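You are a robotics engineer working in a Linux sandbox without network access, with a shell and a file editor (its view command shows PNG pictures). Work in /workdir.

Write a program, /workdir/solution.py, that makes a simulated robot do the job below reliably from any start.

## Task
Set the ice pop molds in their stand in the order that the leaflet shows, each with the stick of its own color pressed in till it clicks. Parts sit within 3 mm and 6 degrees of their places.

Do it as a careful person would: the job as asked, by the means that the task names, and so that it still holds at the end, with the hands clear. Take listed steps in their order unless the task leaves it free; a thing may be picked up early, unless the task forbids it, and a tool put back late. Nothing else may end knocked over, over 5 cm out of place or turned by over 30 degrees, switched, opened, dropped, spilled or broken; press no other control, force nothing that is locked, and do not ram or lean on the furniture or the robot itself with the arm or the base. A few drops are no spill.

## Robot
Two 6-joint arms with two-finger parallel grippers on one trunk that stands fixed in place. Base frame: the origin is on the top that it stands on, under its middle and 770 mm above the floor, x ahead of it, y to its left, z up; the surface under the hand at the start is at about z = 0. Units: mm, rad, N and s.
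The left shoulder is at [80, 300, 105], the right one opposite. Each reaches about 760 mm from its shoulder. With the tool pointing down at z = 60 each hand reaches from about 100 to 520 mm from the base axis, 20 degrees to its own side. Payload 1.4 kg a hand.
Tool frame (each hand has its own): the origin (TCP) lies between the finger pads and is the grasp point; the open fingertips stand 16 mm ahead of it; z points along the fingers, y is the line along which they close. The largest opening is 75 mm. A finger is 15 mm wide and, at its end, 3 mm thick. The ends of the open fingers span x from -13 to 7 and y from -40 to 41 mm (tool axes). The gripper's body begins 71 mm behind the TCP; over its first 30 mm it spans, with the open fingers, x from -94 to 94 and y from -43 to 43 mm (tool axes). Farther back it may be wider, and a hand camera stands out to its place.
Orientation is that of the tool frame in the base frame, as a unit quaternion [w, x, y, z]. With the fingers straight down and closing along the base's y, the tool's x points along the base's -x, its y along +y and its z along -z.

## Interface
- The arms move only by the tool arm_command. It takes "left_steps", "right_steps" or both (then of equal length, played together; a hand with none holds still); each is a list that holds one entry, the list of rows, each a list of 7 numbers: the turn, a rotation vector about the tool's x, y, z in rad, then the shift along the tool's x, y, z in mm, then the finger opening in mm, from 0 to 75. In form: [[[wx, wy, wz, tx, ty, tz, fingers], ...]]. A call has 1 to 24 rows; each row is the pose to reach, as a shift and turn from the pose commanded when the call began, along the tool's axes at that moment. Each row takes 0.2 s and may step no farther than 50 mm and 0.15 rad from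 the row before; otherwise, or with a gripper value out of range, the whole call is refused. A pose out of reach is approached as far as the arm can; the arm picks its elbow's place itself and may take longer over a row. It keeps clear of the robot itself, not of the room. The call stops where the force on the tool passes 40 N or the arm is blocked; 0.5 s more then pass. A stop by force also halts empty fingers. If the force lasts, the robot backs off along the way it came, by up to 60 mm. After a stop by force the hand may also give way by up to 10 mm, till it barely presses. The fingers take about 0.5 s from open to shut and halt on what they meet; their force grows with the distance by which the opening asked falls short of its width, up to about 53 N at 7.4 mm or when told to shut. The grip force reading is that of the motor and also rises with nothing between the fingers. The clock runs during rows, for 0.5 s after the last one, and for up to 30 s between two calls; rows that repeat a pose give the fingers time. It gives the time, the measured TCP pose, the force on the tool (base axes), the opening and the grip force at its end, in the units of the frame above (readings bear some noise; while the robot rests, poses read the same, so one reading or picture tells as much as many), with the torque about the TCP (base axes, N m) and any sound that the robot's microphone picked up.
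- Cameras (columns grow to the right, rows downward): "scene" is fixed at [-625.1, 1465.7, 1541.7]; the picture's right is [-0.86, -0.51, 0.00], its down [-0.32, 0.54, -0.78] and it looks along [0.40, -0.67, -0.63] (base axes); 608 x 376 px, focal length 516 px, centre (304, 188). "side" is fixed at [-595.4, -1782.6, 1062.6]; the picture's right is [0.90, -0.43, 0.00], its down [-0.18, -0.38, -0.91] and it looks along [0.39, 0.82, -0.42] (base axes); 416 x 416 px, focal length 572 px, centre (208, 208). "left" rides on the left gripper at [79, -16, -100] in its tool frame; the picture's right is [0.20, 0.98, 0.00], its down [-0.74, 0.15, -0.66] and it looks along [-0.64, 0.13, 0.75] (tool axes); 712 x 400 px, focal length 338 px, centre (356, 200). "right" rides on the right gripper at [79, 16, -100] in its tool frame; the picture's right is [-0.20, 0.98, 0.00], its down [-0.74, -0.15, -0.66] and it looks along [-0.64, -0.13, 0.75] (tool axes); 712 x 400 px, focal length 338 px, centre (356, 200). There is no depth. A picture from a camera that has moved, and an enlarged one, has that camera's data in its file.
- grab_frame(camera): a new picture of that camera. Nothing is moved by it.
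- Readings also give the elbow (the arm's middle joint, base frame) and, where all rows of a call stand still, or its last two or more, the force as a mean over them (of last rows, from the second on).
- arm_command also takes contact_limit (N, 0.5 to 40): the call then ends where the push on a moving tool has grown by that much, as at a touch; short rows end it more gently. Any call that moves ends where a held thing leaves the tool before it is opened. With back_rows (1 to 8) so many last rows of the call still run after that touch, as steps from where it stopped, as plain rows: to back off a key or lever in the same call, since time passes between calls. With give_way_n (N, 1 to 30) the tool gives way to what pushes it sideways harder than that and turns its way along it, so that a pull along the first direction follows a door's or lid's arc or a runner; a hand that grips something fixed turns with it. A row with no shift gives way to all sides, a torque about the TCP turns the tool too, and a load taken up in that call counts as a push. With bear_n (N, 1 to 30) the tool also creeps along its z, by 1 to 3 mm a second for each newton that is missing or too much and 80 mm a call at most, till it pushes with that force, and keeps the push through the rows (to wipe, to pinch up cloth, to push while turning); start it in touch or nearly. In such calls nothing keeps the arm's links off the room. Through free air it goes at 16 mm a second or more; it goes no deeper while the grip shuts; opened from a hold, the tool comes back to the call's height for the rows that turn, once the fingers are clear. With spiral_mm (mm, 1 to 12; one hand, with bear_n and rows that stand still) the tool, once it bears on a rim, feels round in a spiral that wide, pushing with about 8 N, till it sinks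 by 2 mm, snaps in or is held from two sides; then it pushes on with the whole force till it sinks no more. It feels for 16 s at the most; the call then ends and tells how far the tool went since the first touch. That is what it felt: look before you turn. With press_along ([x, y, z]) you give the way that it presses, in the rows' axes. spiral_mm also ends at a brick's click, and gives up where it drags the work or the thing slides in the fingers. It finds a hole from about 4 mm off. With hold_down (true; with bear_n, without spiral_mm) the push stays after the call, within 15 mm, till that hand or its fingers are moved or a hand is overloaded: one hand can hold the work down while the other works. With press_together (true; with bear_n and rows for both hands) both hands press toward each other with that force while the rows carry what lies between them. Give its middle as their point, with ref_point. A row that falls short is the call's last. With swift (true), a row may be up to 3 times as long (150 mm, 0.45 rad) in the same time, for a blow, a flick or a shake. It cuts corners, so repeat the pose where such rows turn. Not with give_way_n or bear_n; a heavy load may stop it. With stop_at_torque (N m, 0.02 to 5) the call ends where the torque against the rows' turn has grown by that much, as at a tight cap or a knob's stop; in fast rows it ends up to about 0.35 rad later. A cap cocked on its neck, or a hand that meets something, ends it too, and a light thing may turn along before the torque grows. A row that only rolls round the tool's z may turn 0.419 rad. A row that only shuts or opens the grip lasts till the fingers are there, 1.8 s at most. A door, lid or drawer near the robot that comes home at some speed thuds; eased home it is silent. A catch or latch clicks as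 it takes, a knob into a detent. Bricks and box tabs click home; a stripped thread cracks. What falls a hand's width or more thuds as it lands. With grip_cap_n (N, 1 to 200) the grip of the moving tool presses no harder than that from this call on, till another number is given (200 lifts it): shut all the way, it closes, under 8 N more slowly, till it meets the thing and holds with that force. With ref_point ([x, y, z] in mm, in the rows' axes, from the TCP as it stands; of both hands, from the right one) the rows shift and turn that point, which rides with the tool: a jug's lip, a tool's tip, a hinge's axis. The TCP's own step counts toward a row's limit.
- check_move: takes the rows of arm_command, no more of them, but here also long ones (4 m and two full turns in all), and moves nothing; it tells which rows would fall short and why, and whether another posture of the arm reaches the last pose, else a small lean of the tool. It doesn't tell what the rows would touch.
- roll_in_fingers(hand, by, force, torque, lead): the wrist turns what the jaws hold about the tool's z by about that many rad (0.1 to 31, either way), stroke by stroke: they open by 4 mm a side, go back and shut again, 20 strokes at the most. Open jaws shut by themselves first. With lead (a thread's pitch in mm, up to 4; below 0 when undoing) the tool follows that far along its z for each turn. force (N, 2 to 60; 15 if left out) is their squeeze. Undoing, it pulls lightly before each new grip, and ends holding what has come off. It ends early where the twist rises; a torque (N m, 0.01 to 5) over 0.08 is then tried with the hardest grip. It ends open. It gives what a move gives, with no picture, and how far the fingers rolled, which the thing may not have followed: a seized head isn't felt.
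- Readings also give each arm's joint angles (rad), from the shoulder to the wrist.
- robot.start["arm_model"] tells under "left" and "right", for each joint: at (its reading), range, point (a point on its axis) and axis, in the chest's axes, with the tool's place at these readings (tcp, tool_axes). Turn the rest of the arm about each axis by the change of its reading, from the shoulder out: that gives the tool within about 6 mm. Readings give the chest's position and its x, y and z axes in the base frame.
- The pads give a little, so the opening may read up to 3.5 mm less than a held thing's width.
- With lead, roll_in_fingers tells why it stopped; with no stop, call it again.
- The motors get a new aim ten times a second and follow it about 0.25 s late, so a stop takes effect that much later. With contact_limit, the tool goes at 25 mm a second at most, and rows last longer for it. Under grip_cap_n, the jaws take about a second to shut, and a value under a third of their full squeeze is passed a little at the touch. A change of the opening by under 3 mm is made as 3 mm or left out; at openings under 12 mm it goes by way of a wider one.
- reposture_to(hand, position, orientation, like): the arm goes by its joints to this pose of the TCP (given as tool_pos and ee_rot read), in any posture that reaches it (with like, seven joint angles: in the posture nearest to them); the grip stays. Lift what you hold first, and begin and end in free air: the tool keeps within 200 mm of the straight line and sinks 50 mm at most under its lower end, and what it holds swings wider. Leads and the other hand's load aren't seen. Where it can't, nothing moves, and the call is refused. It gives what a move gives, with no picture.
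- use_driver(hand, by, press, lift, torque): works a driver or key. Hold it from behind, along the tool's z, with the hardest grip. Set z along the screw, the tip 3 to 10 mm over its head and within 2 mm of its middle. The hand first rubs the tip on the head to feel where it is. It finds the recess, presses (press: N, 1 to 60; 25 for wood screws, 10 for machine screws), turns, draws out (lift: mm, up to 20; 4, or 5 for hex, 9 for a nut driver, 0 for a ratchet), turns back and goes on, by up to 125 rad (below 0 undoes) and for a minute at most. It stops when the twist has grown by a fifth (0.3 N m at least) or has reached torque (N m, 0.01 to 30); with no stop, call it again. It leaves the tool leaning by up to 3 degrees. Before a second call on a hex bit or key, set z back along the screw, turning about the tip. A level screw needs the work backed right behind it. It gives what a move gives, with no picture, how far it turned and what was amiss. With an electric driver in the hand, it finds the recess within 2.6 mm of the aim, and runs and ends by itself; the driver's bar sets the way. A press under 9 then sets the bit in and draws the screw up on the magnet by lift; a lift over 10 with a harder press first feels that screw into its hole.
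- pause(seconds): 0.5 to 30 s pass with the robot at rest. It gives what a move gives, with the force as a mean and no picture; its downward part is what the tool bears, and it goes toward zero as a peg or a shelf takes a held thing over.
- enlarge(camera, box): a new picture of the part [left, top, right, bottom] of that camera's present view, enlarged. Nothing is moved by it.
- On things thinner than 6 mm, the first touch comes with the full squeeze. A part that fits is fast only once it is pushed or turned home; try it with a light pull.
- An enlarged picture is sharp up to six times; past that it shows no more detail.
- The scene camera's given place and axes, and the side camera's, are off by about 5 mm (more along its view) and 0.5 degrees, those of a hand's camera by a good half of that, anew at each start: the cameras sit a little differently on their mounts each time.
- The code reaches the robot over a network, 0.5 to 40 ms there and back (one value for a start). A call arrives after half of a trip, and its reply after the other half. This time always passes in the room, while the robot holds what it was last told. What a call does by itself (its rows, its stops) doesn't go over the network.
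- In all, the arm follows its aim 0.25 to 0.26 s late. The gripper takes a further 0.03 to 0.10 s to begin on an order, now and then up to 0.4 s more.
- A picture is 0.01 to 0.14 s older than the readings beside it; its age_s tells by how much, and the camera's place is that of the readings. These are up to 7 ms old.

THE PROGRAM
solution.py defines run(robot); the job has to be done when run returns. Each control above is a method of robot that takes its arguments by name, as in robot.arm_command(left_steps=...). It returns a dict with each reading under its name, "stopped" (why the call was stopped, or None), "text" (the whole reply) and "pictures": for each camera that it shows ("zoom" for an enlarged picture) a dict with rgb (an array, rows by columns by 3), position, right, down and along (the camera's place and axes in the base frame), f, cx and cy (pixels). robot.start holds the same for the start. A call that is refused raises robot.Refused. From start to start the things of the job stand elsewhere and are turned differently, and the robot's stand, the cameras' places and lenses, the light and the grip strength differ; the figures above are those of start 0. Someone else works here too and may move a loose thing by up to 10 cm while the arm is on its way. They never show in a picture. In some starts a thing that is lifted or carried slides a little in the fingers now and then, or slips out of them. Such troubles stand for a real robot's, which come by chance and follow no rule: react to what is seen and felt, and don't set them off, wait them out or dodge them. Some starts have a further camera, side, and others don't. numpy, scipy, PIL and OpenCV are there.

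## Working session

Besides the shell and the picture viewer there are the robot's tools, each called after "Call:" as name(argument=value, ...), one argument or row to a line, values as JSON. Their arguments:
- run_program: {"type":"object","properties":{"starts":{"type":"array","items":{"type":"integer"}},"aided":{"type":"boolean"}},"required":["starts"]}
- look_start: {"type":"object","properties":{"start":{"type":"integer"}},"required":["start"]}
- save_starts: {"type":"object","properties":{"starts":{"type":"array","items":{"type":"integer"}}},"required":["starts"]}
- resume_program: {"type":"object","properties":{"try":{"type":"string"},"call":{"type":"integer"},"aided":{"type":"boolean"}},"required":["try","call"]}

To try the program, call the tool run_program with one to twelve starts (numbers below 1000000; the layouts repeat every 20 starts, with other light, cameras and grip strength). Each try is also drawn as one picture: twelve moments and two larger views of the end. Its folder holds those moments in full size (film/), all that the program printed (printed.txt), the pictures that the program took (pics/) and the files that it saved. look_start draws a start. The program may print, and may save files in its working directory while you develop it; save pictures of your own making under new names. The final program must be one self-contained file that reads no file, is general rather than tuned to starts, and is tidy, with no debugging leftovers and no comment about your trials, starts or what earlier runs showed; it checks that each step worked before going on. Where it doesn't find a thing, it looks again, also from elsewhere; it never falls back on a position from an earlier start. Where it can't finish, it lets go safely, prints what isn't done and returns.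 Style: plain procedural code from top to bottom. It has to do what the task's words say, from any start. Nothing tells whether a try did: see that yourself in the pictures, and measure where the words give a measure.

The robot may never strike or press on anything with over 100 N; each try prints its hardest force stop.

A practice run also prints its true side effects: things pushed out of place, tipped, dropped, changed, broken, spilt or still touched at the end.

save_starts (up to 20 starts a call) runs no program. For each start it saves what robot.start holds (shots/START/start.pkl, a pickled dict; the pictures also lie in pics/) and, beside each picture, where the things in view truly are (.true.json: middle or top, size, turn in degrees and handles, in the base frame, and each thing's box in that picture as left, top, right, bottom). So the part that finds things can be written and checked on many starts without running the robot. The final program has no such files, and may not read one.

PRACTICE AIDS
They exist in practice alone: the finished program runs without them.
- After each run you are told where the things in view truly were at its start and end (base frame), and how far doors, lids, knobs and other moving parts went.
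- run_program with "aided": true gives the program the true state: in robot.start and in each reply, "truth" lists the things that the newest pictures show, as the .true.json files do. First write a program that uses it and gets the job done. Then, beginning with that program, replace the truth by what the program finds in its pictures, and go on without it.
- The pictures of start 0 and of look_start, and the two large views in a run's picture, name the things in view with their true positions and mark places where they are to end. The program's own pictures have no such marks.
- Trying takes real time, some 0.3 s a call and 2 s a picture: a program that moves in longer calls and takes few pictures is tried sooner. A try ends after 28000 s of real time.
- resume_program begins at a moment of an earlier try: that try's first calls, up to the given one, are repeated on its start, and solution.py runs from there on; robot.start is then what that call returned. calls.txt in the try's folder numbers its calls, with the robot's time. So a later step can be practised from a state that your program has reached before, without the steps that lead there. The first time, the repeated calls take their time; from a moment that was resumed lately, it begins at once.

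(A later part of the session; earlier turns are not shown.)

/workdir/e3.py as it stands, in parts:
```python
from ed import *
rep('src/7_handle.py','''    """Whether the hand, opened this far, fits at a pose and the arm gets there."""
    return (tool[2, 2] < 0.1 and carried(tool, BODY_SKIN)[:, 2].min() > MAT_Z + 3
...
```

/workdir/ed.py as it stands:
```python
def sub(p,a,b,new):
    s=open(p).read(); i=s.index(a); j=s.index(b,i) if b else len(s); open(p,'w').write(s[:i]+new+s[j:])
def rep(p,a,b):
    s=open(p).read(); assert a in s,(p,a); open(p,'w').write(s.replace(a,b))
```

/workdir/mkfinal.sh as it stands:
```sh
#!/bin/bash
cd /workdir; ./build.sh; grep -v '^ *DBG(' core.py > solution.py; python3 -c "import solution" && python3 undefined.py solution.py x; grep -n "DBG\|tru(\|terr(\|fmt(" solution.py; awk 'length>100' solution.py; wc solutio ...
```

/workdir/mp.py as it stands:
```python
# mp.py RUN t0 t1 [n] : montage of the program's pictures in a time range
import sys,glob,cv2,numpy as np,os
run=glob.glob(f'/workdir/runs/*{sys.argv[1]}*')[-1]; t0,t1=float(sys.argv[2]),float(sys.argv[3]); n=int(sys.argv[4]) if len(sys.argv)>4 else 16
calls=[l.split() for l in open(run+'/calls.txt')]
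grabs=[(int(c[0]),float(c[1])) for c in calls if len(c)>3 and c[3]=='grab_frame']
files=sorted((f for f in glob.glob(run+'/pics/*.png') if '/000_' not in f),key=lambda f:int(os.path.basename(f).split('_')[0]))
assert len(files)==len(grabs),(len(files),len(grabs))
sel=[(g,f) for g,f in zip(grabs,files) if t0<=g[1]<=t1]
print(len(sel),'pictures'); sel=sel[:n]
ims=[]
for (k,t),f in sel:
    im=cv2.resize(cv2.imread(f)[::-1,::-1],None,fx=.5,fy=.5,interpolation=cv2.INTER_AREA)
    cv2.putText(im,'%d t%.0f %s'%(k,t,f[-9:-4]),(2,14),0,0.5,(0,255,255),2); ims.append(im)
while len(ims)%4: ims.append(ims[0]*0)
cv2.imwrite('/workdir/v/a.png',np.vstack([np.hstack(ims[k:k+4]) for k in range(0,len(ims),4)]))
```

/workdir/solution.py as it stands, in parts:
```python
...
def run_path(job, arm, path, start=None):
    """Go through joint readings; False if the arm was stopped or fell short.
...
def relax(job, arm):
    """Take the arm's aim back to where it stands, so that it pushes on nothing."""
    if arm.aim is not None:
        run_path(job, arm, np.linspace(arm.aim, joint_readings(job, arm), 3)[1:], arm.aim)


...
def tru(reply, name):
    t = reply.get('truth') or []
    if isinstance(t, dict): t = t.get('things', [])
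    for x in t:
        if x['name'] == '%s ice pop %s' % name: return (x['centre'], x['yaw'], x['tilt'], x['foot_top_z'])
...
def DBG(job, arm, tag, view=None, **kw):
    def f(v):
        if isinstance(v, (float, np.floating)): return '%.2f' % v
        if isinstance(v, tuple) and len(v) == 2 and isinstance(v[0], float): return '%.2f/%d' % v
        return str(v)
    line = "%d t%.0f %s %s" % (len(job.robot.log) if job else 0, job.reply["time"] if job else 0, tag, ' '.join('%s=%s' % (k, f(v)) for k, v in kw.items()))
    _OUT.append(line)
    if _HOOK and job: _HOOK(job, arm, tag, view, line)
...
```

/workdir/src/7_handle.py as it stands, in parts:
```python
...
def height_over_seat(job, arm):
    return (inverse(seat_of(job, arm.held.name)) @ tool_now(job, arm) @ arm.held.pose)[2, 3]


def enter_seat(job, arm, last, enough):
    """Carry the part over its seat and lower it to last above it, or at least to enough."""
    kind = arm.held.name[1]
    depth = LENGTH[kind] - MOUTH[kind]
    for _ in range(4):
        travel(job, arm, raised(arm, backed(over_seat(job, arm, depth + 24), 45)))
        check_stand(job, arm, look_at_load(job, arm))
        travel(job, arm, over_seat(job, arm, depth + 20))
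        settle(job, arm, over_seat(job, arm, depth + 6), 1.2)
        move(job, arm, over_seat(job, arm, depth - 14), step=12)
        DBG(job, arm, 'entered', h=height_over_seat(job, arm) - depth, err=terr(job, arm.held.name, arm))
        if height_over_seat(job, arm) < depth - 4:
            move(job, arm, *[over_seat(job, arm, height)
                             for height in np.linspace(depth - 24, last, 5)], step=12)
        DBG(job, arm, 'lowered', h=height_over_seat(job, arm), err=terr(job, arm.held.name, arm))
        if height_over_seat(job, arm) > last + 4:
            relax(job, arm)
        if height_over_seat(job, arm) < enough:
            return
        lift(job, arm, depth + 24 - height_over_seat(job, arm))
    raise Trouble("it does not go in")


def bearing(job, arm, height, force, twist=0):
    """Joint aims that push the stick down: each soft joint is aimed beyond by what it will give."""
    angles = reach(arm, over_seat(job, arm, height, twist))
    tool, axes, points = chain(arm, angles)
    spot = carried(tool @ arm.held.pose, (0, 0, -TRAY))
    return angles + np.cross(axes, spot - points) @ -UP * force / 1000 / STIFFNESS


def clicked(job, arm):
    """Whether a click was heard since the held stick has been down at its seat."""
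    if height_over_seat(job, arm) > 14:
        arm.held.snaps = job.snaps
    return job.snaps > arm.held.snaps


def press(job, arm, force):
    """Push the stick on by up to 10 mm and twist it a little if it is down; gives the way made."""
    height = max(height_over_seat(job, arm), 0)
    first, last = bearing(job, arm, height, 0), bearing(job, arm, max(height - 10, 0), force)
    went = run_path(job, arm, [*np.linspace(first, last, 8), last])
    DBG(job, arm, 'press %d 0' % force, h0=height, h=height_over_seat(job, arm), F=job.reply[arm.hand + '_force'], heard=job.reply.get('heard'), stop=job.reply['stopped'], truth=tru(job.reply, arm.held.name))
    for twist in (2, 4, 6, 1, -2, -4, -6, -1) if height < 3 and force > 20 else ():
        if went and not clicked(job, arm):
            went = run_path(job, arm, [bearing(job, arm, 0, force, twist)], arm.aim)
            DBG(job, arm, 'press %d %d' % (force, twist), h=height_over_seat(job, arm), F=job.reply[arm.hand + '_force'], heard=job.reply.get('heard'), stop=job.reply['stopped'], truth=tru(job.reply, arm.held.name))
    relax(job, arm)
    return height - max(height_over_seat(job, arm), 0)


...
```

```bash
cd /workdir && python3 - <<'E'
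from ed import *
sub('src/7_handle.py','    for twist in (2, 4, 6','    relax(job, arm)\n    return height','''    for twist in (2, 4, 1, -2, -4, -1) if height < 3 and force > 20 else ():
        if went and not clicked(job, arm):
            went = run_path(job, arm, [bearing(job, arm, 0, force, twist)], arm.aim)
            DBG(job, arm, 'press %d %d' % (force, twist), h=height_over_seat(job, arm), F=job.reply[arm.hand + '_force'], heard=job.reply.get('heard'), stop=job.reply['stopped'], truth=tru(job.reply, arm.held.name))
            if went and clicked(job, arm):
                run_path(job, arm, [bearing(job, arm, 0, force / 2)], arm.aim)
''')
rep('src/7_handle.py','''"""Push the stick on by up to 10 mm and twist it a little if it is down; gives the way made."""''','''"""Push the stick on by up to 10 mm and, once down, twist it to and fro; gives the way made."""''')
E
./mkfinal.sh && cp solution.py final_v2.py && sed -n '/^def press(/,/^def centre_plug/p' solution.py
```

```text
unused: ['run']
 1941 10722 85074 solution.py
def press(job, arm, force):
    """Push the stick on by up to 10 mm and, once down, twist it to and fro; gives the way made."""
    height = max(height_over_seat(job, arm), 0)
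    first, last = bearing(job, arm, height, 0), bearing(job, arm, max(height - 10, 0), force)
    went = run_path(job, arm, [*np.linspace(first, last, 8), last])
    for twist in (2, 4, 1, -2, -4, -1) if height < 3 and force > 20 else ():
        if went and not clicked(job, arm):
            went = run_path(job, arm, [bearing(job, arm, 0, force, twist)], arm.aim)
            if went and clicked(job, arm):
                run_path(job, arm, [bearing(job, arm, 0, force / 2)], arm.aim)
    relax(job, arm)
    return height - max(height_over_seat(job, arm), 0)


def centre_plug(job, arm):
```

Call:
run_program(
  starts=[76,77,78,79,80,81],
)

```text
start 76: the program ran to its end; ended at 606 s after 512 calls; force stops 0; side effects: none; picture: runs/045_start76/film.png
truly, at the start (base frame, mm): red ice pop mold middle [315.0, 230.0, 53.0], turned -90.0 degrees; orange ice pop mold middle [237.0, 380.0, 53.0], turned -90.0 degrees; yellow ice pop mold middle [393.0, 305.0, 53.0], turned -90.0 degrees; green ice pop mold middle [237.0, 230.0, 53.0], turned -90.0 degrees; teal ice pop mold middle [315.0, 380.0, 53.0], turned -90.0 degrees; blue ice pop mold middle [393.0, 230.0, 53.0], turned -90.0 degrees; purple ice pop mold middle [237.0, 305.0, 53.0], turned -90.0 degrees; pink ice pop mold middle [393.0, 380.0, 53.0], turned -90.0 degrees; red ice pop stick middle [237.0, -360.0, 66.0], turned -90.0 degrees; orange ice pop stick middle [392.0, -285.0, 66.0], turned -90.0 degrees; yellow ice pop stick middle [316.0, -210.0, 66.0], turned -90.0 degrees; green ice pop stick middle [392.0, -360.0, 66.0], turned -90.0 degrees; teal ice pop stick middle [236.0, -210.0, 66.0], turned -90.0 degrees; blue ice pop stick middle [316.0, -360.0, 66.0],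 turned -90.0 degrees; purple ice pop stick middle [392.0, -210.0, 66.0], turned -90.0 degrees; pink ice pop stick middle [237.0, -285.0, 66.0], turned -90.0 degrees
truly, at the end (base frame, mm): red ice pop mold middle [355.0, 109.0, 61.0], turned -90.0 degrees; orange ice pop mold middle [355.0, 43.0, 61.0], turned -90.0 degrees; yellow ice pop mold middle [355.0, -22.0, 61.0], turned -90.0 degrees; green ice pop mold middle [355.0, -89.0, 61.0], turned -90.0 degrees; teal ice pop mold middle [296.0, 108.0, 61.0], turned -90.0 degrees; blue ice pop mold middle [295.0, 44.0, 61.0], turned -90.0 degrees; purple ice pop mold middle [295.0, -23.0, 61.0], turned -90.0 degrees; pink ice pop mold middle [295.0, -89.0, 61.0], turned -91.0 degrees; red ice pop stick middle [355.0, 109.0, 96.0], turned -90.0 degrees; orange ice pop stick middle [355.0, 43.0, 96.0], turned -89.0 degrees; yellow ice pop stick middle [355.0, -22.0, 96.0], turned -90.0 degrees; green ice pop stick middle [355.0, -89.0, 97.0], turned -90.0 degrees; teal ice pop stick middle [296.0, 108.0, 97.0], turned -90.0 degrees; blue ice pop stick middle [295.0, 43.0, 97.0], turned -91.0 degrees; purple ice pop stick middle [295.0, -23.0, 96.0], turned -91.0 degrees; pink ice pop stick middle [295.0, -88.0, 96.0], turned -90.0 degrees
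All molds stand in the leaflet's order, and every stick has clicked.

start 77: the program ran to its end; ended at 560 s after 452 calls; force stops 0; side effects: none; picture: runs/045_start77/film.png
truly, at the start (base frame, mm): red ice pop mold middle [315.0, 230.0, 53.0], turned -90.0 degrees; orange ice pop mold middle [237.0, 380.0, 53.0], turned -90.0 degrees; yellow ice pop mold middle [393.0, 305.0, 53.0], turned -90.0 degrees; green ice pop mold middle [237.0, 230.0, 53.0], turned -90.0 degrees; teal ice pop mold middle [315.0, 380.0, 53.0], turned -90.0 degrees; blue ice pop mold middle [393.0, 230.0, 53.0], turned -90.0 degrees; purple ice pop mold middle [237.0, 305.0, 53.0], turned -90.0 degrees; pink ice pop mold middle [393.0, 380.0, 53.0], turned -90.0 degrees; red ice pop stick middle [237.0, -360.0, 66.0], turned -90.0 degrees; orange ice pop stick middle [392.0, -285.0, 66.0], turned -90.0 degrees; yellow ice pop stick middle [316.0, -210.0, 66.0], turned -90.0 degrees; green ice pop stick middle [392.0, -360.0, 66.0], turned -90.0 degrees; teal ice pop stick middle [236.0, -210.0, 66.0], turned -90.0 degrees; blue ice pop stick middle [316.0, -360.0, 66.0], turned -90.0 degrees; purple ice pop stick middle [392.0, -210.0, 66.0], turned -90.0 degrees; pink ice pop stick middle [237.0, -285.0, 66.0], turned -90.0 degrees
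truly, at the end (base frame, mm): red ice pop mold middle [355.0, 108.0, 61.0], turned -90.0 degrees; orange ice pop mold middle [354.0, 43.0, 61.0], turned -91.0 degrees; yellow ice pop mold middle [355.0, -22.0, 61.0], turned -91.0 degrees; green ice pop mold middle [355.0, -89.0, 61.0], turned -90.0 degrees; teal ice pop mold middle [294.0, 109.0, 61.0], turned -90.0 degrees; blue ice pop mold middle [294.0, 42.0, 61.0], turned -90.0 degrees; purple ice pop mold middle [294.0, -24.0, 61.0], turned -90.0 degrees; pink ice pop mold middle [295.0, -89.0, 61.0], turned -91.0 degrees; red ice pop stick middle [355.0, 108.0, 96.0], turned -90.0 degrees; orange ice pop stick middle [354.0, 42.0, 96.0], turned -89.0 degrees; yellow ice pop stick middle [355.0, -23.0, 96.0], turned -91.0 degrees; green ice pop stick middle [355.0, -90.0, 96.0], turned -91.0 degrees; teal ice pop stick middle [294.0, 109.0, 97.0], turned -90.0 degrees; blue ice pop stick middle [294.0, 42.0, 96.0], turned -90.0 degrees; purple ice pop stick middle [294.0, -23.0, 97.0], turned -91.0 degrees; pink ice pop stick middle [295.0, -90.0, 97.0], turned -90.0 degrees
All molds stand in the leaflet's order, and every stick has clicked.

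start 78: the program ran to its end; ended at 560 s after 465 calls; force stops 0; side effects: none; picture: runs/045_start78/film.png
truly, at the start (base frame, mm): red ice pop mold middle [315.0, 230.0, 53.0], turned -90.0 degrees; orange ice pop mold middle [237.0, 380.0, 53.0], turned -90.0 degrees; yellow ice pop mold middle [393.0, 305.0, 53.0], turned -90.0 degrees; green ice pop mold middle [237.0, 230.0, 53.0], turned -90.0 degrees; teal ice pop mold middle [315.0, 380.0, 53.0], turned -90.0 degrees; blue ice pop mold middle [393.0, 230.0, 53.0], turned -90.0 degrees; purple ice pop mold middle [237.0, 305.0, 53.0], turned -90.0 degrees; pink ice pop mold middle [393.0, 380.0, 53.0], turned -90.0 degrees; red ice pop stick middle [237.0, -360.0, 66.0], turned -90.0 degrees; orange ice pop stick middle [393.0, -286.0, 66.0], turned -90.0 degrees; yellow ice pop stick middle [316.0, -210.0, 66.0], turned -90.0 degrees; green ice pop stick middle [392.0, -360.0, 66.0], turned -90.0 degrees; teal ice pop stick middle [236.0, -210.0, 66.0], turned -90.0 degrees; blue ice pop stick middle [316.0, -360.0, 66.0], turned -90.0 degrees; purple ice pop stick middle [392.0, -210.0, 66.0], turned -90.0 degrees; pink ice pop stick middle [237.0, -285.0, 66.0], turned -90.0 degrees
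truly, at the end (base frame, mm): red ice pop mold middle [356.0, 109.0, 61.0], turned -90.0 degrees; orange ice pop mold middle [354.0, 43.0, 61.0], turned -90.0 degrees; yellow ice pop mold middle [355.0, -23.0, 61.0], turned -89.0 degrees; green ice pop mold middle [355.0, -90.0, 61.0], turned -90.0 degrees; teal ice pop mold middle [296.0, 110.0, 61.0], turned -90.0 degrees; blue ice pop mold middle [296.0, 44.0, 61.0], turned -90.0 degrees; purple ice pop mold middle [295.0, -23.0, 61.0], turned -90.0 degrees; pink ice pop mold middle [295.0, -89.0, 61.0], turned -90.0 degrees; red ice pop stick middle [356.0, 110.0, 97.0], turned -91.0 degrees; orange ice pop stick middle [354.0, 42.0, 96.0], turned -90.0 degrees; yellow ice pop stick middle [355.0, -23.0, 96.0], turned -89.0 degrees; green ice pop stick middle [355.0, -89.0, 96.0], turned -90.0 degrees; teal ice pop stick middle [296.0, 110.0, 96.0], turned -91.0 degrees; blue ice pop stick middle [296.0, 44.0, 96.0], turned -90.0 degrees; purple ice pop stick middle [295.0, -23.0, 96.0], turned -90.0 degrees; pink ice pop stick middle [295.0, -90.0, 97.0], turned -90.0 degrees
All molds stand in the leaflet's order, and every stick has clicked.

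start 79: the program ran to its end; ended at 575 s after 480 calls; force stops 0; side effects: none; picture: runs/045_start79/film.png
truly, at the start (base frame, mm): red ice pop mold middle [315.0, 230.0, 53.0], turned -90.0 degrees; orange ice pop mold middle [237.0, 380.0, 53.0], turned -90.0 degrees; yellow ice pop mold middle [393.0, 305.0, 53.0], turned -90.0 degrees; green ice pop mold middle [237.0, 230.0, 53.0], turned -90.0 degrees; teal ice pop mold middle [315.0, 380.0, 53.0], turned -90.0 degrees; blue ice pop mold middle [393.0, 230.0, 53.0], turned -90.0 degrees; purple ice pop mold middle [237.0, 305.0, 53.0], turned -90.0 degrees; pink ice pop mold middle [393.0, 380.0, 53.0], turned -90.0 degrees; red ice pop stick middle [237.0, -360.0, 66.0], turned -90.0 degrees; orange ice pop stick middle [392.0, -285.0, 66.0], turned -90.0 degrees; yellow ice pop stick middle [316.0, -210.0, 66.0], turned -90.0 degrees; green ice pop stick middle [392.0, -360.0, 66.0], turned -90.0 degrees; teal ice pop stick middle [236.0, -210.0, 66.0], turned -90.0 degrees; blue ice pop stick middle [316.0, -360.0, 66.0], turned -90.0 degrees; purple ice pop stick middle [392.0, -210.0, 66.0], turned -90.0 degrees; pink ice pop stick middle [237.0, -285.0, 66.0], turned -90.0 degrees
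truly, at the end (base frame, mm): red ice pop mold middle [355.0, 108.0, 61.0], turned -90.0 degrees; orange ice pop mold middle [355.0, 43.0, 61.0], turned -90.0 degrees; yellow ice pop mold middle [356.0, -23.0, 61.0], turned -90.0 degrees; green ice pop mold middle [355.0, -89.0, 61.0], turned -90.0 degrees; teal ice pop mold middle [295.0, 109.0, 61.0], turned -90.0 degrees; blue ice pop mold middle [295.0, 43.0, 61.0], turned -91.0 degrees; purple ice pop mold middle [296.0, -23.0, 61.0], turned -90.0 degrees; pink ice pop mold middle [295.0, -89.0, 61.0], turned -91.0 degrees; red ice pop stick middle [355.0, 109.0, 97.0], turned -90.0 degrees; orange ice pop stick middle [355.0, 43.0, 96.0], turned -89.0 degrees; yellow ice pop stick middle [356.0, -23.0, 96.0], turned -91.0 degrees; green ice pop stick middle [355.0, -89.0, 97.0], turned -90.0 degrees; teal ice pop stick middle [295.0, 109.0, 96.0], turned -91.0 degrees; blue ice pop stick middle [295.0, 44.0, 97.0], turned -92.0 degrees; purple ice pop stick middle [296.0, -23.0, 96.0], turned -90.0 degrees; pink ice pop stick middle [295.0, -89.0, 96.0], turned -90.0 degrees
All molds stand in the leaflet's order, and every stick has clicked.

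start 80: the program ran to its end; ended at 562 s after 496 calls; force stops 0; side effects: none; picture: runs/045_start80/film.png
truly, at the start (base frame, mm): red ice pop mold middle [315.0, 230.0, 53.0], turned -90.0 degrees; orange ice pop mold middle [237.0, 380.0, 53.0], turned -90.0 degrees; yellow ice pop mold middle [393.0, 305.0, 53.0], turned -90.0 degrees; green ice pop mold middle [237.0, 230.0, 53.0], turned -90.0 degrees; teal ice pop mold middle [315.0, 380.0, 53.0], turned -90.0 degrees; blue ice pop mold middle [393.0, 230.0, 53.0], turned -90.0 degrees; purple ice pop mold middle [237.0, 305.0, 53.0], turned -90.0 degrees; pink ice pop mold middle [393.0, 380.0, 53.0], turned -90.0 degrees; red ice pop stick middle [237.0, -360.0, 66.0], turned -90.0 degrees; orange ice pop stick middle [392.0, -285.0, 66.0], turned -90.0 degrees; yellow ice pop stick middle [316.0, -210.0, 66.0], turned -90.0 degrees; green ice pop stick middle [392.0, -360.0, 66.0], turned -90.0 degrees; teal ice pop stick middle [236.0, -210.0, 66.0], turned -90.0 degrees; blue ice pop stick middle [316.0, -360.0, 66.0], turned -90.0 degrees; purple ice pop stick middle [392.0, -210.0, 66.0], turned -90.0 degrees; pink ice pop stick middle [237.0, -285.0, 66.0], turned -90.0 degrees
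truly, at the end (base frame, mm): red ice pop mold middle [354.0, 108.0, 61.0], turned -90.0 degrees; orange ice pop mold middle [354.0, 42.0, 61.0], turned -90.0 degrees; yellow ice pop mold middle [356.0, -23.0, 61.0], turned -90.0 degrees; green ice pop mold middle [355.0, -89.0, 61.0], turned -90.0 degrees; teal ice pop mold middle [295.0, 109.0, 61.0], turned -90.0 degrees; blue ice pop mold middle [295.0, 42.0, 61.0], turned -90.0 degrees; purple ice pop mold middle [295.0, -23.0, 61.0], turned -91.0 degrees; pink ice pop mold middle [296.0, -90.0, 61.0], turned -90.0 degrees; red ice pop stick middle [354.0, 108.0, 96.0], turned -91.0 degrees; orange ice pop stick middle [354.0, 42.0, 96.0], turned -90.0 degrees; yellow ice pop stick middle [356.0, -23.0, 97.0], turned -90.0 degrees; green ice pop stick middle [355.0, -89.0, 96.0], turned -89.0 degrees; teal ice pop stick middle [295.0, 109.0, 97.0], turned -91.0 degrees; blue ice pop stick middle [295.0, 42.0, 96.0], turned -90.0 degrees; purple ice pop stick middle [295.0, -23.0, 97.0], turned -91.0 degrees; pink ice pop stick middle [296.0, -90.0, 96.0], turned -89.0 degrees
All molds stand in the leaflet's order, and every stick has clicked.

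start 81: the program ran to its end; ended at 669 s after 554 calls; force stops 0; side effects: none; picture: runs/045_start81/film.png
truly, at the start (base frame, mm): red ice pop mold middle [315.0, 230.0, 53.0], turned -90.0 degrees; orange ice pop mold middle [237.0, 380.0, 53.0], turned -90.0 degrees; yellow ice pop mold middle [393.0, 305.0, 53.0], turned -90.0 degrees; green ice pop mold middle [237.0, 230.0, 53.0], turned -90.0 degrees; teal ice pop mold middle [315.0, 380.0, 53.0], turned -90.0 degrees; blue ice pop mold middle [393.0, 230.0, 53.0], turned -90.0 degrees; purple ice pop mold middle [237.0, 305.0, 53.0], turned -90.0 degrees; pink ice pop mold middle [393.0, 380.0, 53.0], turned -90.0 degrees; red ice pop stick middle [237.0, -360.0, 66.0], turned -90.0 degrees; orange ice pop stick middle [392.0, -285.0, 66.0], turned -90.0 degrees; yellow ice pop stick middle [316.0, -210.0, 66.0], turned -90.0 degrees; green ice pop stick middle [392.0, -360.0, 66.0], turned -90.0 degrees; teal ice pop stick middle [236.0, -210.0, 66.0], turned -90.0 degrees; blue ice pop stick middle [316.0, -360.0, 66.0], turned -90.0 degrees; purple ice pop stick middle [392.0, -210.0, 66.0], turned -90.0 degrees; pink ice pop stick middle [237.0, -285.0, 66.0], turned -90.0 degrees
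truly, at the end (base frame, mm): red ice pop mold middle [356.0, 110.0, 61.0], turned -90.0 degrees; orange ice pop mold middle [355.0, 42.0, 61.0], turned -90.0 degrees; yellow ice pop mold middle [354.0, -24.0, 61.0], turned -90.0 degrees; green ice pop mold middle [354.0, -89.0, 61.0], turned -90.0 degrees; teal ice pop mold middle [295.0, 109.0, 61.0], turned -90.0 degrees; blue ice pop mold middle [295.0, 44.0, 61.0], turned -90.0 degrees; purple ice pop mold middle [296.0, -23.0, 61.0], turned -90.0 degrees; pink ice pop mold middle [295.0, -88.0, 61.0], turned -91.0 degrees; red ice pop stick middle [356.0, 110.0, 97.0], turned -91.0 degrees; orange ice pop stick middle [355.0, 43.0, 96.0], turned -90.0 degrees; yellow ice pop stick middle [354.0, -23.0, 96.0], turned -89.0 degrees; green ice pop stick middle [354.0, -89.0, 96.0], turned -89.0 degrees; teal ice pop stick middle [295.0, 109.0, 96.0], turned -91.0 degrees; blue ice pop stick middle [295.0, 44.0, 96.0], turned -90.0 degrees; purple ice pop stick middle [296.0, -23.0, 96.0], turned -90.0 degrees; pink ice pop stick middle [295.0, -88.0, 96.0], turned -90.0 degrees
All molds stand in the leaflet's order, and every stick has clicked.
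```

```bash
cd /workdir && cat > seq.py <<'E'
# one token per stretch between planning calls: number of pictures, and start time where it deviates
import sys,glob
for run in sorted(glob.glob('/workdir/runs/%s*'%sys.argv[1])):
    c=[l.split() for l in open(run+'/calls.txt') if len(l.split())>3]
    segs=[[0,0,0]]
    for a,b in zip(c,c[1:]):
        if b[3]=='check_move' and a[3]!='check_move' and segs[-1][1]: segs.append([float(b[1]),0,0])
        segs[-1][1]+=b[3]=='grab_frame'; segs[-1][2]+=b[3]=='arm_command'
    print(run[-7:],sum(s[1] for s in segs),' '.join('%d'%n if n==4 else '%d@%.0f'%(n,t) for t,n,m in segs))
E
python3 seq.py 045; python3 seq.py 044
```

```text
start76 91 12@0 1@45 1@46 1@48 1@50 1@53 1@56 1@58 1@62 1@64 1@71 1@74 1@79 1@81 4 4 4 4 4 4 4 4 4 4 4 4 4 4 4 6@555
start77 78 12@0 4 4 4 4 4 4 4 4 4 4 4 4 4 4 4 6@511
start78 78 12@0 4 4 4 4 4 4 4 4 4 4 4 4 4 4 4 6@510
start79 78 12@0 4 4 4 4 4 4 4 4 4 4 4 4 4 4 4 6@521
start80 83 12@0 4 4 4 4 2@128 1@142 1@144 1@149 4 4 4 4 4 4 4 4 4 4 4 6@514
start81 106 12@0 1@44 1@46 1@48 1@50 1@52 1@55 1@61 1@64 1@68 1@73 1@77 1@79 1@82 1@87 1@92 1@98 1@103 1@108 1@111 1@115 1@121 1@122 1@125 1@130 1@135 1@139 1@142 1@146 4 4 4 4 4 4 4 4 4 4 4 4 4 4 4 6@622
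start16 83 12@0 4 2@61 1@74 1@76 1@81 4 4 4 4 4 4 4 4 4 4 4 4 4 4 6@566
start43 78 12@0 4 4 4 4 4 4 4 4 4 4 4 4 4 4 4 6@513
start53 83 12@0 4 4 2@86 1@100 1@103 1@107 4 4 4 4 4 4 4 4 4 4 4 4 4 6@522
start63 78 12@0 4 4 4 4 4 4 4 4 4 4 4 4 4 4 4 6@521
```

Call:
run_program(
  starts=[82,83,84,85,86,87],
)

```text
start 82: the program ran to its end; ended at 598 s after 512 calls; force stops 0; side effects: none; picture: runs/046_start82/film.png
truly, at the start (base frame, mm): red ice pop mold middle [315.0, 230.0, 53.0], turned -90.0 degrees; orange ice pop mold middle [237.0, 380.0, 53.0], turned -90.0 degrees; yellow ice pop mold middle [393.0, 305.0, 53.0], turned -90.0 degrees; green ice pop mold middle [237.0, 230.0, 53.0], turned -90.0 degrees; teal ice pop mold middle [315.0, 380.0, 53.0], turned -90.0 degrees; blue ice pop mold middle [393.0, 230.0, 53.0], turned -90.0 degrees; purple ice pop mold middle [237.0, 305.0, 53.0], turned -90.0 degrees; pink ice pop mold middle [393.0, 380.0, 53.0], turned -90.0 degrees; red ice pop stick middle [237.0, -360.0, 66.0], turned -90.0 degrees; orange ice pop stick middle [392.0, -285.0, 66.0], turned -90.0 degrees; yellow ice pop stick middle [316.0, -210.0, 66.0], turned -90.0 degrees; green ice pop stick middle [392.0, -360.0, 66.0], turned -90.0 degrees; teal ice pop stick middle [236.0, -210.0, 66.0], turned -90.0 degrees; blue ice pop stick middle [316.0, -360.0, 66.0], turned -90.0 degrees; purple ice pop stick middle [392.0, -210.0, 66.0], turned -90.0 degrees; pink ice pop stick middle [237.0, -285.0, 66.0], turned -90.0 degrees
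truly, at the end (base frame, mm): red ice pop mold middle [354.0, 110.0, 61.0], turned -90.0 degrees; orange ice pop mold middle [355.0, 43.0, 61.0], turned -90.0 degrees; yellow ice pop mold middle [354.0, -23.0, 61.0], turned -90.0 degrees; green ice pop mold middle [355.0, -89.0, 61.0], turned -90.0 degrees; teal ice pop mold middle [295.0, 110.0, 61.0], turned -91.0 degrees; blue ice pop mold middle [294.0, 44.0, 61.0], turned -90.0 degrees; purple ice pop mold middle [295.0, -22.0, 61.0], turned -90.0 degrees; pink ice pop mold middle [295.0, -89.0, 61.0], turned -90.0 degrees; red ice pop stick middle [354.0, 110.0, 97.0], turned -90.0 degrees; orange ice pop stick middle [355.0, 43.0, 96.0], turned -90.0 degrees; yellow ice pop stick middle [354.0, -23.0, 96.0], turned -91.0 degrees; green ice pop stick middle [355.0, -88.0, 97.0], turned -90.0 degrees; teal ice pop stick middle [295.0, 111.0, 97.0], turned -92.0 degrees; blue ice pop stick middle [294.0, 44.0, 96.0], turned -90.0 degrees; purple ice pop stick middle [295.0, -22.0, 96.0], turned -91.0 degrees; pink ice pop stick middle [295.0, -88.0, 96.0], turned -91.0 degrees
All molds stand in the leaflet's order, and every stick has clicked.

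start 83: the program ran to its end; ended at 583 s after 505 calls; force stops 0; side effects: none; picture: runs/046_start83/film.png
truly, at the start (base frame, mm): red ice pop mold middle [315.0, 230.0, 53.0], turned -90.0 degrees; orange ice pop mold middle [237.0, 380.0, 53.0], turned -90.0 degrees; yellow ice pop mold middle [393.0, 305.0, 53.0], turned -90.0 degrees; green ice pop mold middle [237.0, 230.0, 53.0], turned -90.0 degrees; teal ice pop mold middle [315.0, 380.0, 53.0], turned -90.0 degrees; blue ice pop mold middle [393.0, 230.0, 53.0], turned -90.0 degrees; purple ice pop mold middle [237.0, 305.0, 53.0], turned -90.0 degrees; pink ice pop mold middle [393.0, 380.0, 53.0], turned -90.0 degrees; red ice pop stick middle [237.0, -360.0, 66.0], turned -90.0 degrees; orange ice pop stick middle [392.0, -285.0, 66.0], turned -90.0 degrees; yellow ice pop stick middle [316.0, -210.0, 66.0], turned -90.0 degrees; green ice pop stick middle [392.0, -360.0, 66.0], turned -90.0 degrees; teal ice pop stick middle [236.0, -210.0, 66.0], turned -90.0 degrees; blue ice pop stick middle [316.0, -360.0, 66.0], turned -90.0 degrees; purple ice pop stick middle [392.0, -210.0, 66.0], turned -90.0 degrees; pink ice pop stick middle [237.0, -285.0, 66.0], turned -90.0 degrees
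truly, at the end (base frame, mm): red ice pop mold middle [356.0, 109.0, 61.0], turned -90.0 degrees; orange ice pop mold middle [355.0, 43.0, 61.0], turned -90.0 degrees; yellow ice pop mold middle [355.0, -23.0, 61.0], turned -90.0 degrees; green ice pop mold middle [356.0, -89.0, 61.0], turned -91.0 degrees; teal ice pop mold middle [296.0, 109.0, 61.0], turned -90.0 degrees; blue ice pop mold middle [295.0, 43.0, 61.0], turned -90.0 degrees; purple ice pop mold middle [296.0, -23.0, 61.0], turned -90.0 degrees; pink ice pop mold middle [296.0, -88.0, 61.0], turned -90.0 degrees; red ice pop stick middle [356.0, 109.0, 96.0], turned -91.0 degrees; orange ice pop stick middle [355.0, 43.0, 96.0], turned -90.0 degrees; yellow ice pop stick middle [355.0, -24.0, 96.0], turned -91.0 degrees; green ice pop stick middle [356.0, -90.0, 96.0], turned -90.0 degrees; teal ice pop stick middle [296.0, 109.0, 96.0], turned -91.0 degrees; blue ice pop stick middle [295.0, 43.0, 97.0], turned -91.0 degrees; purple ice pop stick middle [296.0, -23.0, 96.0], turned -91.0 degrees; pink ice pop stick middle [296.0, -88.0, 96.0], turned -90.0 degrees
All molds stand in the leaflet's order, and every stick has clicked.

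start 84: the program ran to its end; ended at 583 s after 495 calls; force stops 0; side effects: none; picture: runs/046_start84/film.png
truly, at the start (base frame, mm): red ice pop mold middle [315.0, 230.0, 53.0], turned -90.0 degrees; orange ice pop mold middle [237.0, 380.0, 53.0], turned -90.0 degrees; yellow ice pop mold middle [393.0, 305.0, 53.0], turned -90.0 degrees; green ice pop mold middle [237.0, 230.0, 53.0], turned -90.0 degrees; teal ice pop mold middle [315.0, 380.0, 53.0], turned -90.0 degrees; blue ice pop mold middle [393.0, 230.0, 53.0], turned -90.0 degrees; purple ice pop mold middle [237.0, 305.0, 53.0], turned -90.0 degrees; pink ice pop mold middle [393.0, 380.0, 53.0], turned -90.0 degrees; red ice pop stick middle [237.0, -360.0, 66.0], turned -90.0 degrees; orange ice pop stick middle [393.0, -285.0, 66.0], turned -90.0 degrees; yellow ice pop stick middle [316.0, -210.0, 66.0], turned -90.0 degrees; green ice pop stick middle [392.0, -360.0, 66.0], turned -90.0 degrees; teal ice pop stick middle [236.0, -210.0, 66.0], turned -90.0 degrees; blue ice pop stick middle [316.0, -360.0, 66.0], turned -90.0 degrees; purple ice pop stick middle [392.0, -210.0, 66.0], turned -90.0 degrees; pink ice pop stick middle [237.0, -285.0, 66.0], turned -90.0 degrees
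truly, at the end (base frame, mm): red ice pop mold middle [355.0, 108.0, 61.0], turned -90.0 degrees; orange ice pop mold middle [355.0, 43.0, 61.0], turned -91.0 degrees; yellow ice pop mold middle [355.0, -24.0, 61.0], turned -90.0 degrees; green ice pop mold middle [354.0, -89.0, 61.0], turned -90.0 degrees; teal ice pop mold middle [295.0, 108.0, 61.0], turned -90.0 degrees; blue ice pop mold middle [296.0, 44.0, 61.0], turned -90.0 degrees; purple ice pop mold middle [295.0, -24.0, 61.0], turned -91.0 degrees; pink ice pop mold middle [294.0, -90.0, 61.0], turned -90.0 degrees; red ice pop stick middle [355.0, 109.0, 96.0], turned -90.0 degrees; orange ice pop stick middle [355.0, 42.0, 96.0], turned -90.0 degrees; yellow ice pop stick middle [355.0, -23.0, 97.0], turned -90.0 degrees; green ice pop stick middle [354.0, -89.0, 96.0], turned -90.0 degrees; teal ice pop stick middle [295.0, 109.0, 97.0], turned -91.0 degrees; blue ice pop stick middle [296.0, 43.0, 96.0], turned -90.0 degrees; purple ice pop stick middle [295.0, -23.0, 96.0], turned -90.0 degrees; pink ice pop stick middle [294.0, -89.0, 96.0], turned -91.0 degrees
All molds stand in the leaflet's order, and every stick has clicked.

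start 85: the program ran to its end; ended at 548 s after 457 calls; force stops 0; side effects: none; picture: runs/046_start85/film.png
truly, at the start (base frame, mm): red ice pop mold middle [315.0, 230.0, 53.0], turned -90.0 degrees; orange ice pop mold middle [237.0, 380.0, 53.0], turned -90.0 degrees; yellow ice pop mold middle [393.0, 305.0, 53.0], turned -90.0 degrees; green ice pop mold middle [237.0, 230.0, 53.0], turned -90.0 degrees; teal ice pop mold middle [315.0, 380.0, 53.0], turned -90.0 degrees; blue ice pop mold middle [393.0, 230.0, 53.0], turned -90.0 degrees; purple ice pop mold middle [237.0, 305.0, 53.0], turned -90.0 degrees; pink ice pop mold middle [393.0, 380.0, 53.0], turned -90.0 degrees; red ice pop stick middle [237.0, -360.0, 66.0], turned -90.0 degrees; orange ice pop stick middle [392.0, -284.0, 66.0], turned -90.0 degrees; yellow ice pop stick middle [316.0, -210.0, 66.0], turned -90.0 degrees; green ice pop stick middle [392.0, -360.0, 66.0], turned -90.0 degrees; teal ice pop stick middle [236.0, -210.0, 66.0], turned -90.0 degrees; blue ice pop stick middle [316.0, -360.0, 66.0], turned -90.0 degrees; purple ice pop stick middle [392.0, -210.0, 66.0], turned -90.0 degrees; pink ice pop stick middle [237.0, -285.0, 66.0], turned -90.0 degrees
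truly, at the end (base frame, mm): red ice pop mold middle [356.0, 109.0, 61.0], turned -90.0 degrees; orange ice pop mold middle [354.0, 42.0, 61.0], turned -90.0 degrees; yellow ice pop mold middle [355.0, -24.0, 61.0], turned -90.0 degrees; green ice pop mold middle [356.0, -89.0, 61.0], turned -91.0 degrees; teal ice pop mold middle [295.0, 108.0, 61.0], turned -91.0 degrees; blue ice pop mold middle [296.0, 42.0, 61.0], turned -90.0 degrees; purple ice pop mold middle [295.0, -23.0, 61.0], turned -91.0 degrees; pink ice pop mold middle [296.0, -90.0, 61.0], turned -90.0 degrees; red ice pop stick middle [356.0, 108.0, 97.0], turned -90.0 degrees; orange ice pop stick middle [354.0, 42.0, 96.0], turned -89.0 degrees; yellow ice pop stick middle [355.0, -24.0, 96.0], turned -88.0 degrees; green ice pop stick middle [356.0, -89.0, 97.0], turned -90.0 degrees; teal ice pop stick middle [295.0, 108.0, 96.0], turned -91.0 degrees; blue ice pop stick middle [296.0, 41.0, 97.0], turned -90.0 degrees; purple ice pop stick middle [295.0, -23.0, 96.0], turned -90.0 degrees; pink ice pop stick middle [295.0, -90.0, 97.0], turned -90.0 degrees
All molds stand in the leaflet's order, and every stick has clicked.

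start 86: the program ran to its end; ended at 593 s after 496 calls; force stops 0; side effects: none; picture: runs/046_start86/film.png
truly, at the start (base frame, mm): red ice pop mold middle [315.0, 230.0, 53.0], turned -90.0 degrees; orange ice pop mold middle [237.0, 380.0, 53.0], turned -90.0 degrees; yellow ice pop mold middle [393.0, 305.0, 53.0], turned -90.0 degrees; green ice pop mold middle [237.0, 230.0, 53.0], turned -90.0 degrees; teal ice pop mold middle [315.0, 380.0, 53.0], turned -90.0 degrees; blue ice pop mold middle [393.0, 230.0, 53.0], turned -90.0 degrees; purple ice pop mold middle [237.0, 305.0, 53.0], turned -90.0 degrees; pink ice pop mold middle [393.0, 380.0, 53.0], turned -90.0 degrees; red ice pop stick middle [237.0, -360.0, 66.0], turned -90.0 degrees; orange ice pop stick middle [392.0, -285.0, 66.0], turned -90.0 degrees; yellow ice pop stick middle [316.0, -210.0, 66.0], turned -90.0 degrees; green ice pop stick middle [392.0, -360.0, 66.0], turned -90.0 degrees; teal ice pop stick middle [236.0, -210.0, 66.0], turned -90.0 degrees; blue ice pop stick middle [316.0, -360.0, 66.0], turned -90.0 degrees; purple ice pop stick middle [392.0, -210.0, 66.0], turned -90.0 degrees; pink ice pop stick middle [237.0, -285.0, 66.0], turned -90.0 degrees
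truly, at the end (base frame, mm): red ice pop mold middle [356.0, 109.0, 61.0], turned -90.0 degrees; orange ice pop mold middle [356.0, 44.0, 61.0], turned -91.0 degrees; yellow ice pop mold middle [355.0, -22.0, 61.0], turned -91.0 degrees; green ice pop mold middle [355.0, -89.0, 61.0], turned -90.0 degrees; teal ice pop mold middle [296.0, 109.0, 61.0], turned -90.0 degrees; blue ice pop mold middle [296.0, 44.0, 61.0], turned -90.0 degrees; purple ice pop mold middle [296.0, -22.0, 61.0], turned -91.0 degrees; pink ice pop mold middle [296.0, -88.0, 61.0], turned -90.0 degrees; red ice pop stick middle [356.0, 109.0, 96.0], turned -91.0 degrees; orange ice pop stick middle [356.0, 44.0, 96.0], turned -89.0 degrees; yellow ice pop stick middle [355.0, -23.0, 96.0], turned -90.0 degrees; green ice pop stick middle [355.0, -88.0, 97.0], turned -91.0 degrees; teal ice pop stick middle [296.0, 109.0, 97.0], turned -91.0 degrees; blue ice pop stick middle [296.0, 43.0, 97.0], turned -91.0 degrees; purple ice pop stick middle [296.0, -22.0, 97.0], turned -90.0 degrees; pink ice pop stick middle [296.0, -88.0, 96.0], turned -90.0 degrees
All molds stand in the leaflet's order, and every stick has clicked.

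start 87: the program ran to its end; ended at 568 s after 473 calls; force stops 0; side effects: none; picture: runs/046_start87/film.png
truly, at the start (base frame, mm): red ice pop mold middle [315.0, 230.0, 53.0], turned -90.0 degrees; orange ice pop mold middle [237.0, 380.0, 53.0], turned -90.0 degrees; yellow ice pop mold middle [393.0, 305.0, 53.0], turned -90.0 degrees; green ice pop mold middle [237.0, 230.0, 53.0], turned -90.0 degrees; teal ice pop mold middle [315.0, 380.0, 53.0], turned -90.0 degrees; blue ice pop mold middle [393.0, 230.0, 53.0], turned -90.0 degrees; purple ice pop mold middle [237.0, 305.0, 53.0], turned -90.0 degrees; pink ice pop mold middle [393.0, 380.0, 53.0], turned -90.0 degrees; red ice pop stick middle [237.0, -360.0, 66.0], turned -90.0 degrees; orange ice pop stick middle [394.0, -285.0, 66.0], turned -90.0 degrees; yellow ice pop stick middle [316.0, -210.0, 66.0], turned -90.0 degrees; green ice pop stick middle [392.0, -360.0, 66.0], turned -90.0 degrees; teal ice pop stick middle [236.0, -210.0, 66.0], turned -90.0 degrees; blue ice pop stick middle [316.0, -360.0, 66.0], turned -90.0 degrees; purple ice pop stick middle [392.0, -210.0, 66.0], turned -90.0 degrees; pink ice pop stick middle [237.0, -285.0, 66.0], turned -90.0 degrees
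truly, at the end (base frame, mm): red ice pop mold middle [355.0, 108.0, 61.0], turned -90.0 degrees; orange ice pop mold middle [355.0, 42.0, 61.0], turned -89.0 degrees; yellow ice pop mold middle [356.0, -23.0, 61.0], turned -90.0 degrees; green ice pop mold middle [356.0, -90.0, 61.0], turned -90.0 degrees; teal ice pop mold middle [295.0, 108.0, 61.0], turned -90.0 degrees; blue ice pop mold middle [295.0, 43.0, 61.0], turned -92.0 degrees; purple ice pop mold middle [296.0, -24.0, 61.0], turned -90.0 degrees; pink ice pop mold middle [295.0, -89.0, 61.0], turned -90.0 degrees; red ice pop stick middle [355.0, 109.0, 96.0], turned -90.0 degrees; orange ice pop stick middle [355.0, 43.0, 96.0], turned -89.0 degrees; yellow ice pop stick middle [356.0, -24.0, 96.0], turned -90.0 degrees; green ice pop stick middle [356.0, -89.0, 96.0], turned -90.0 degrees; teal ice pop stick middle [295.0, 108.0, 97.0], turned -90.0 degrees; blue ice pop stick middle [295.0, 44.0, 97.0], turned -92.0 degrees; purple ice pop stick middle [296.0, -23.0, 96.0], turned -90.0 degrees; pink ice pop stick middle [295.0, -89.0, 96.0], turned -91.0 degrees
All molds stand in the leaflet's order, and every stick has clicked.
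```

```bash
cd /workdir && cmp solution.py final_v2.py && echo same && python3 seq.py 046 && python3 mp.py 045_start81 40 150 28
```

```text
same
start82 78 12@0 4 4 4 4 4 4 4 4 4 4 4 4 4 4 4 6@539
start83 78 12@0 4 4 4 4 4 4 4 4 4 4 4 4 4 4 4 6@534
start84 78 12@0 4 4 4 4 4 4 4 4 4 4 4 4 4 4 4 6@526
start85 78 12@0 4 4 4 4 4 4 4 4 4 4 4 4 4 4 4 6@502
start86 78 12@0 4 4 4 4 4 4 4 4 4 4 4 4 4 4 4 6@547
start87 78 12@0 4 4 4 4 4 4 4 4 4 4 4 4 4 4 4 6@511
29 pictures
```

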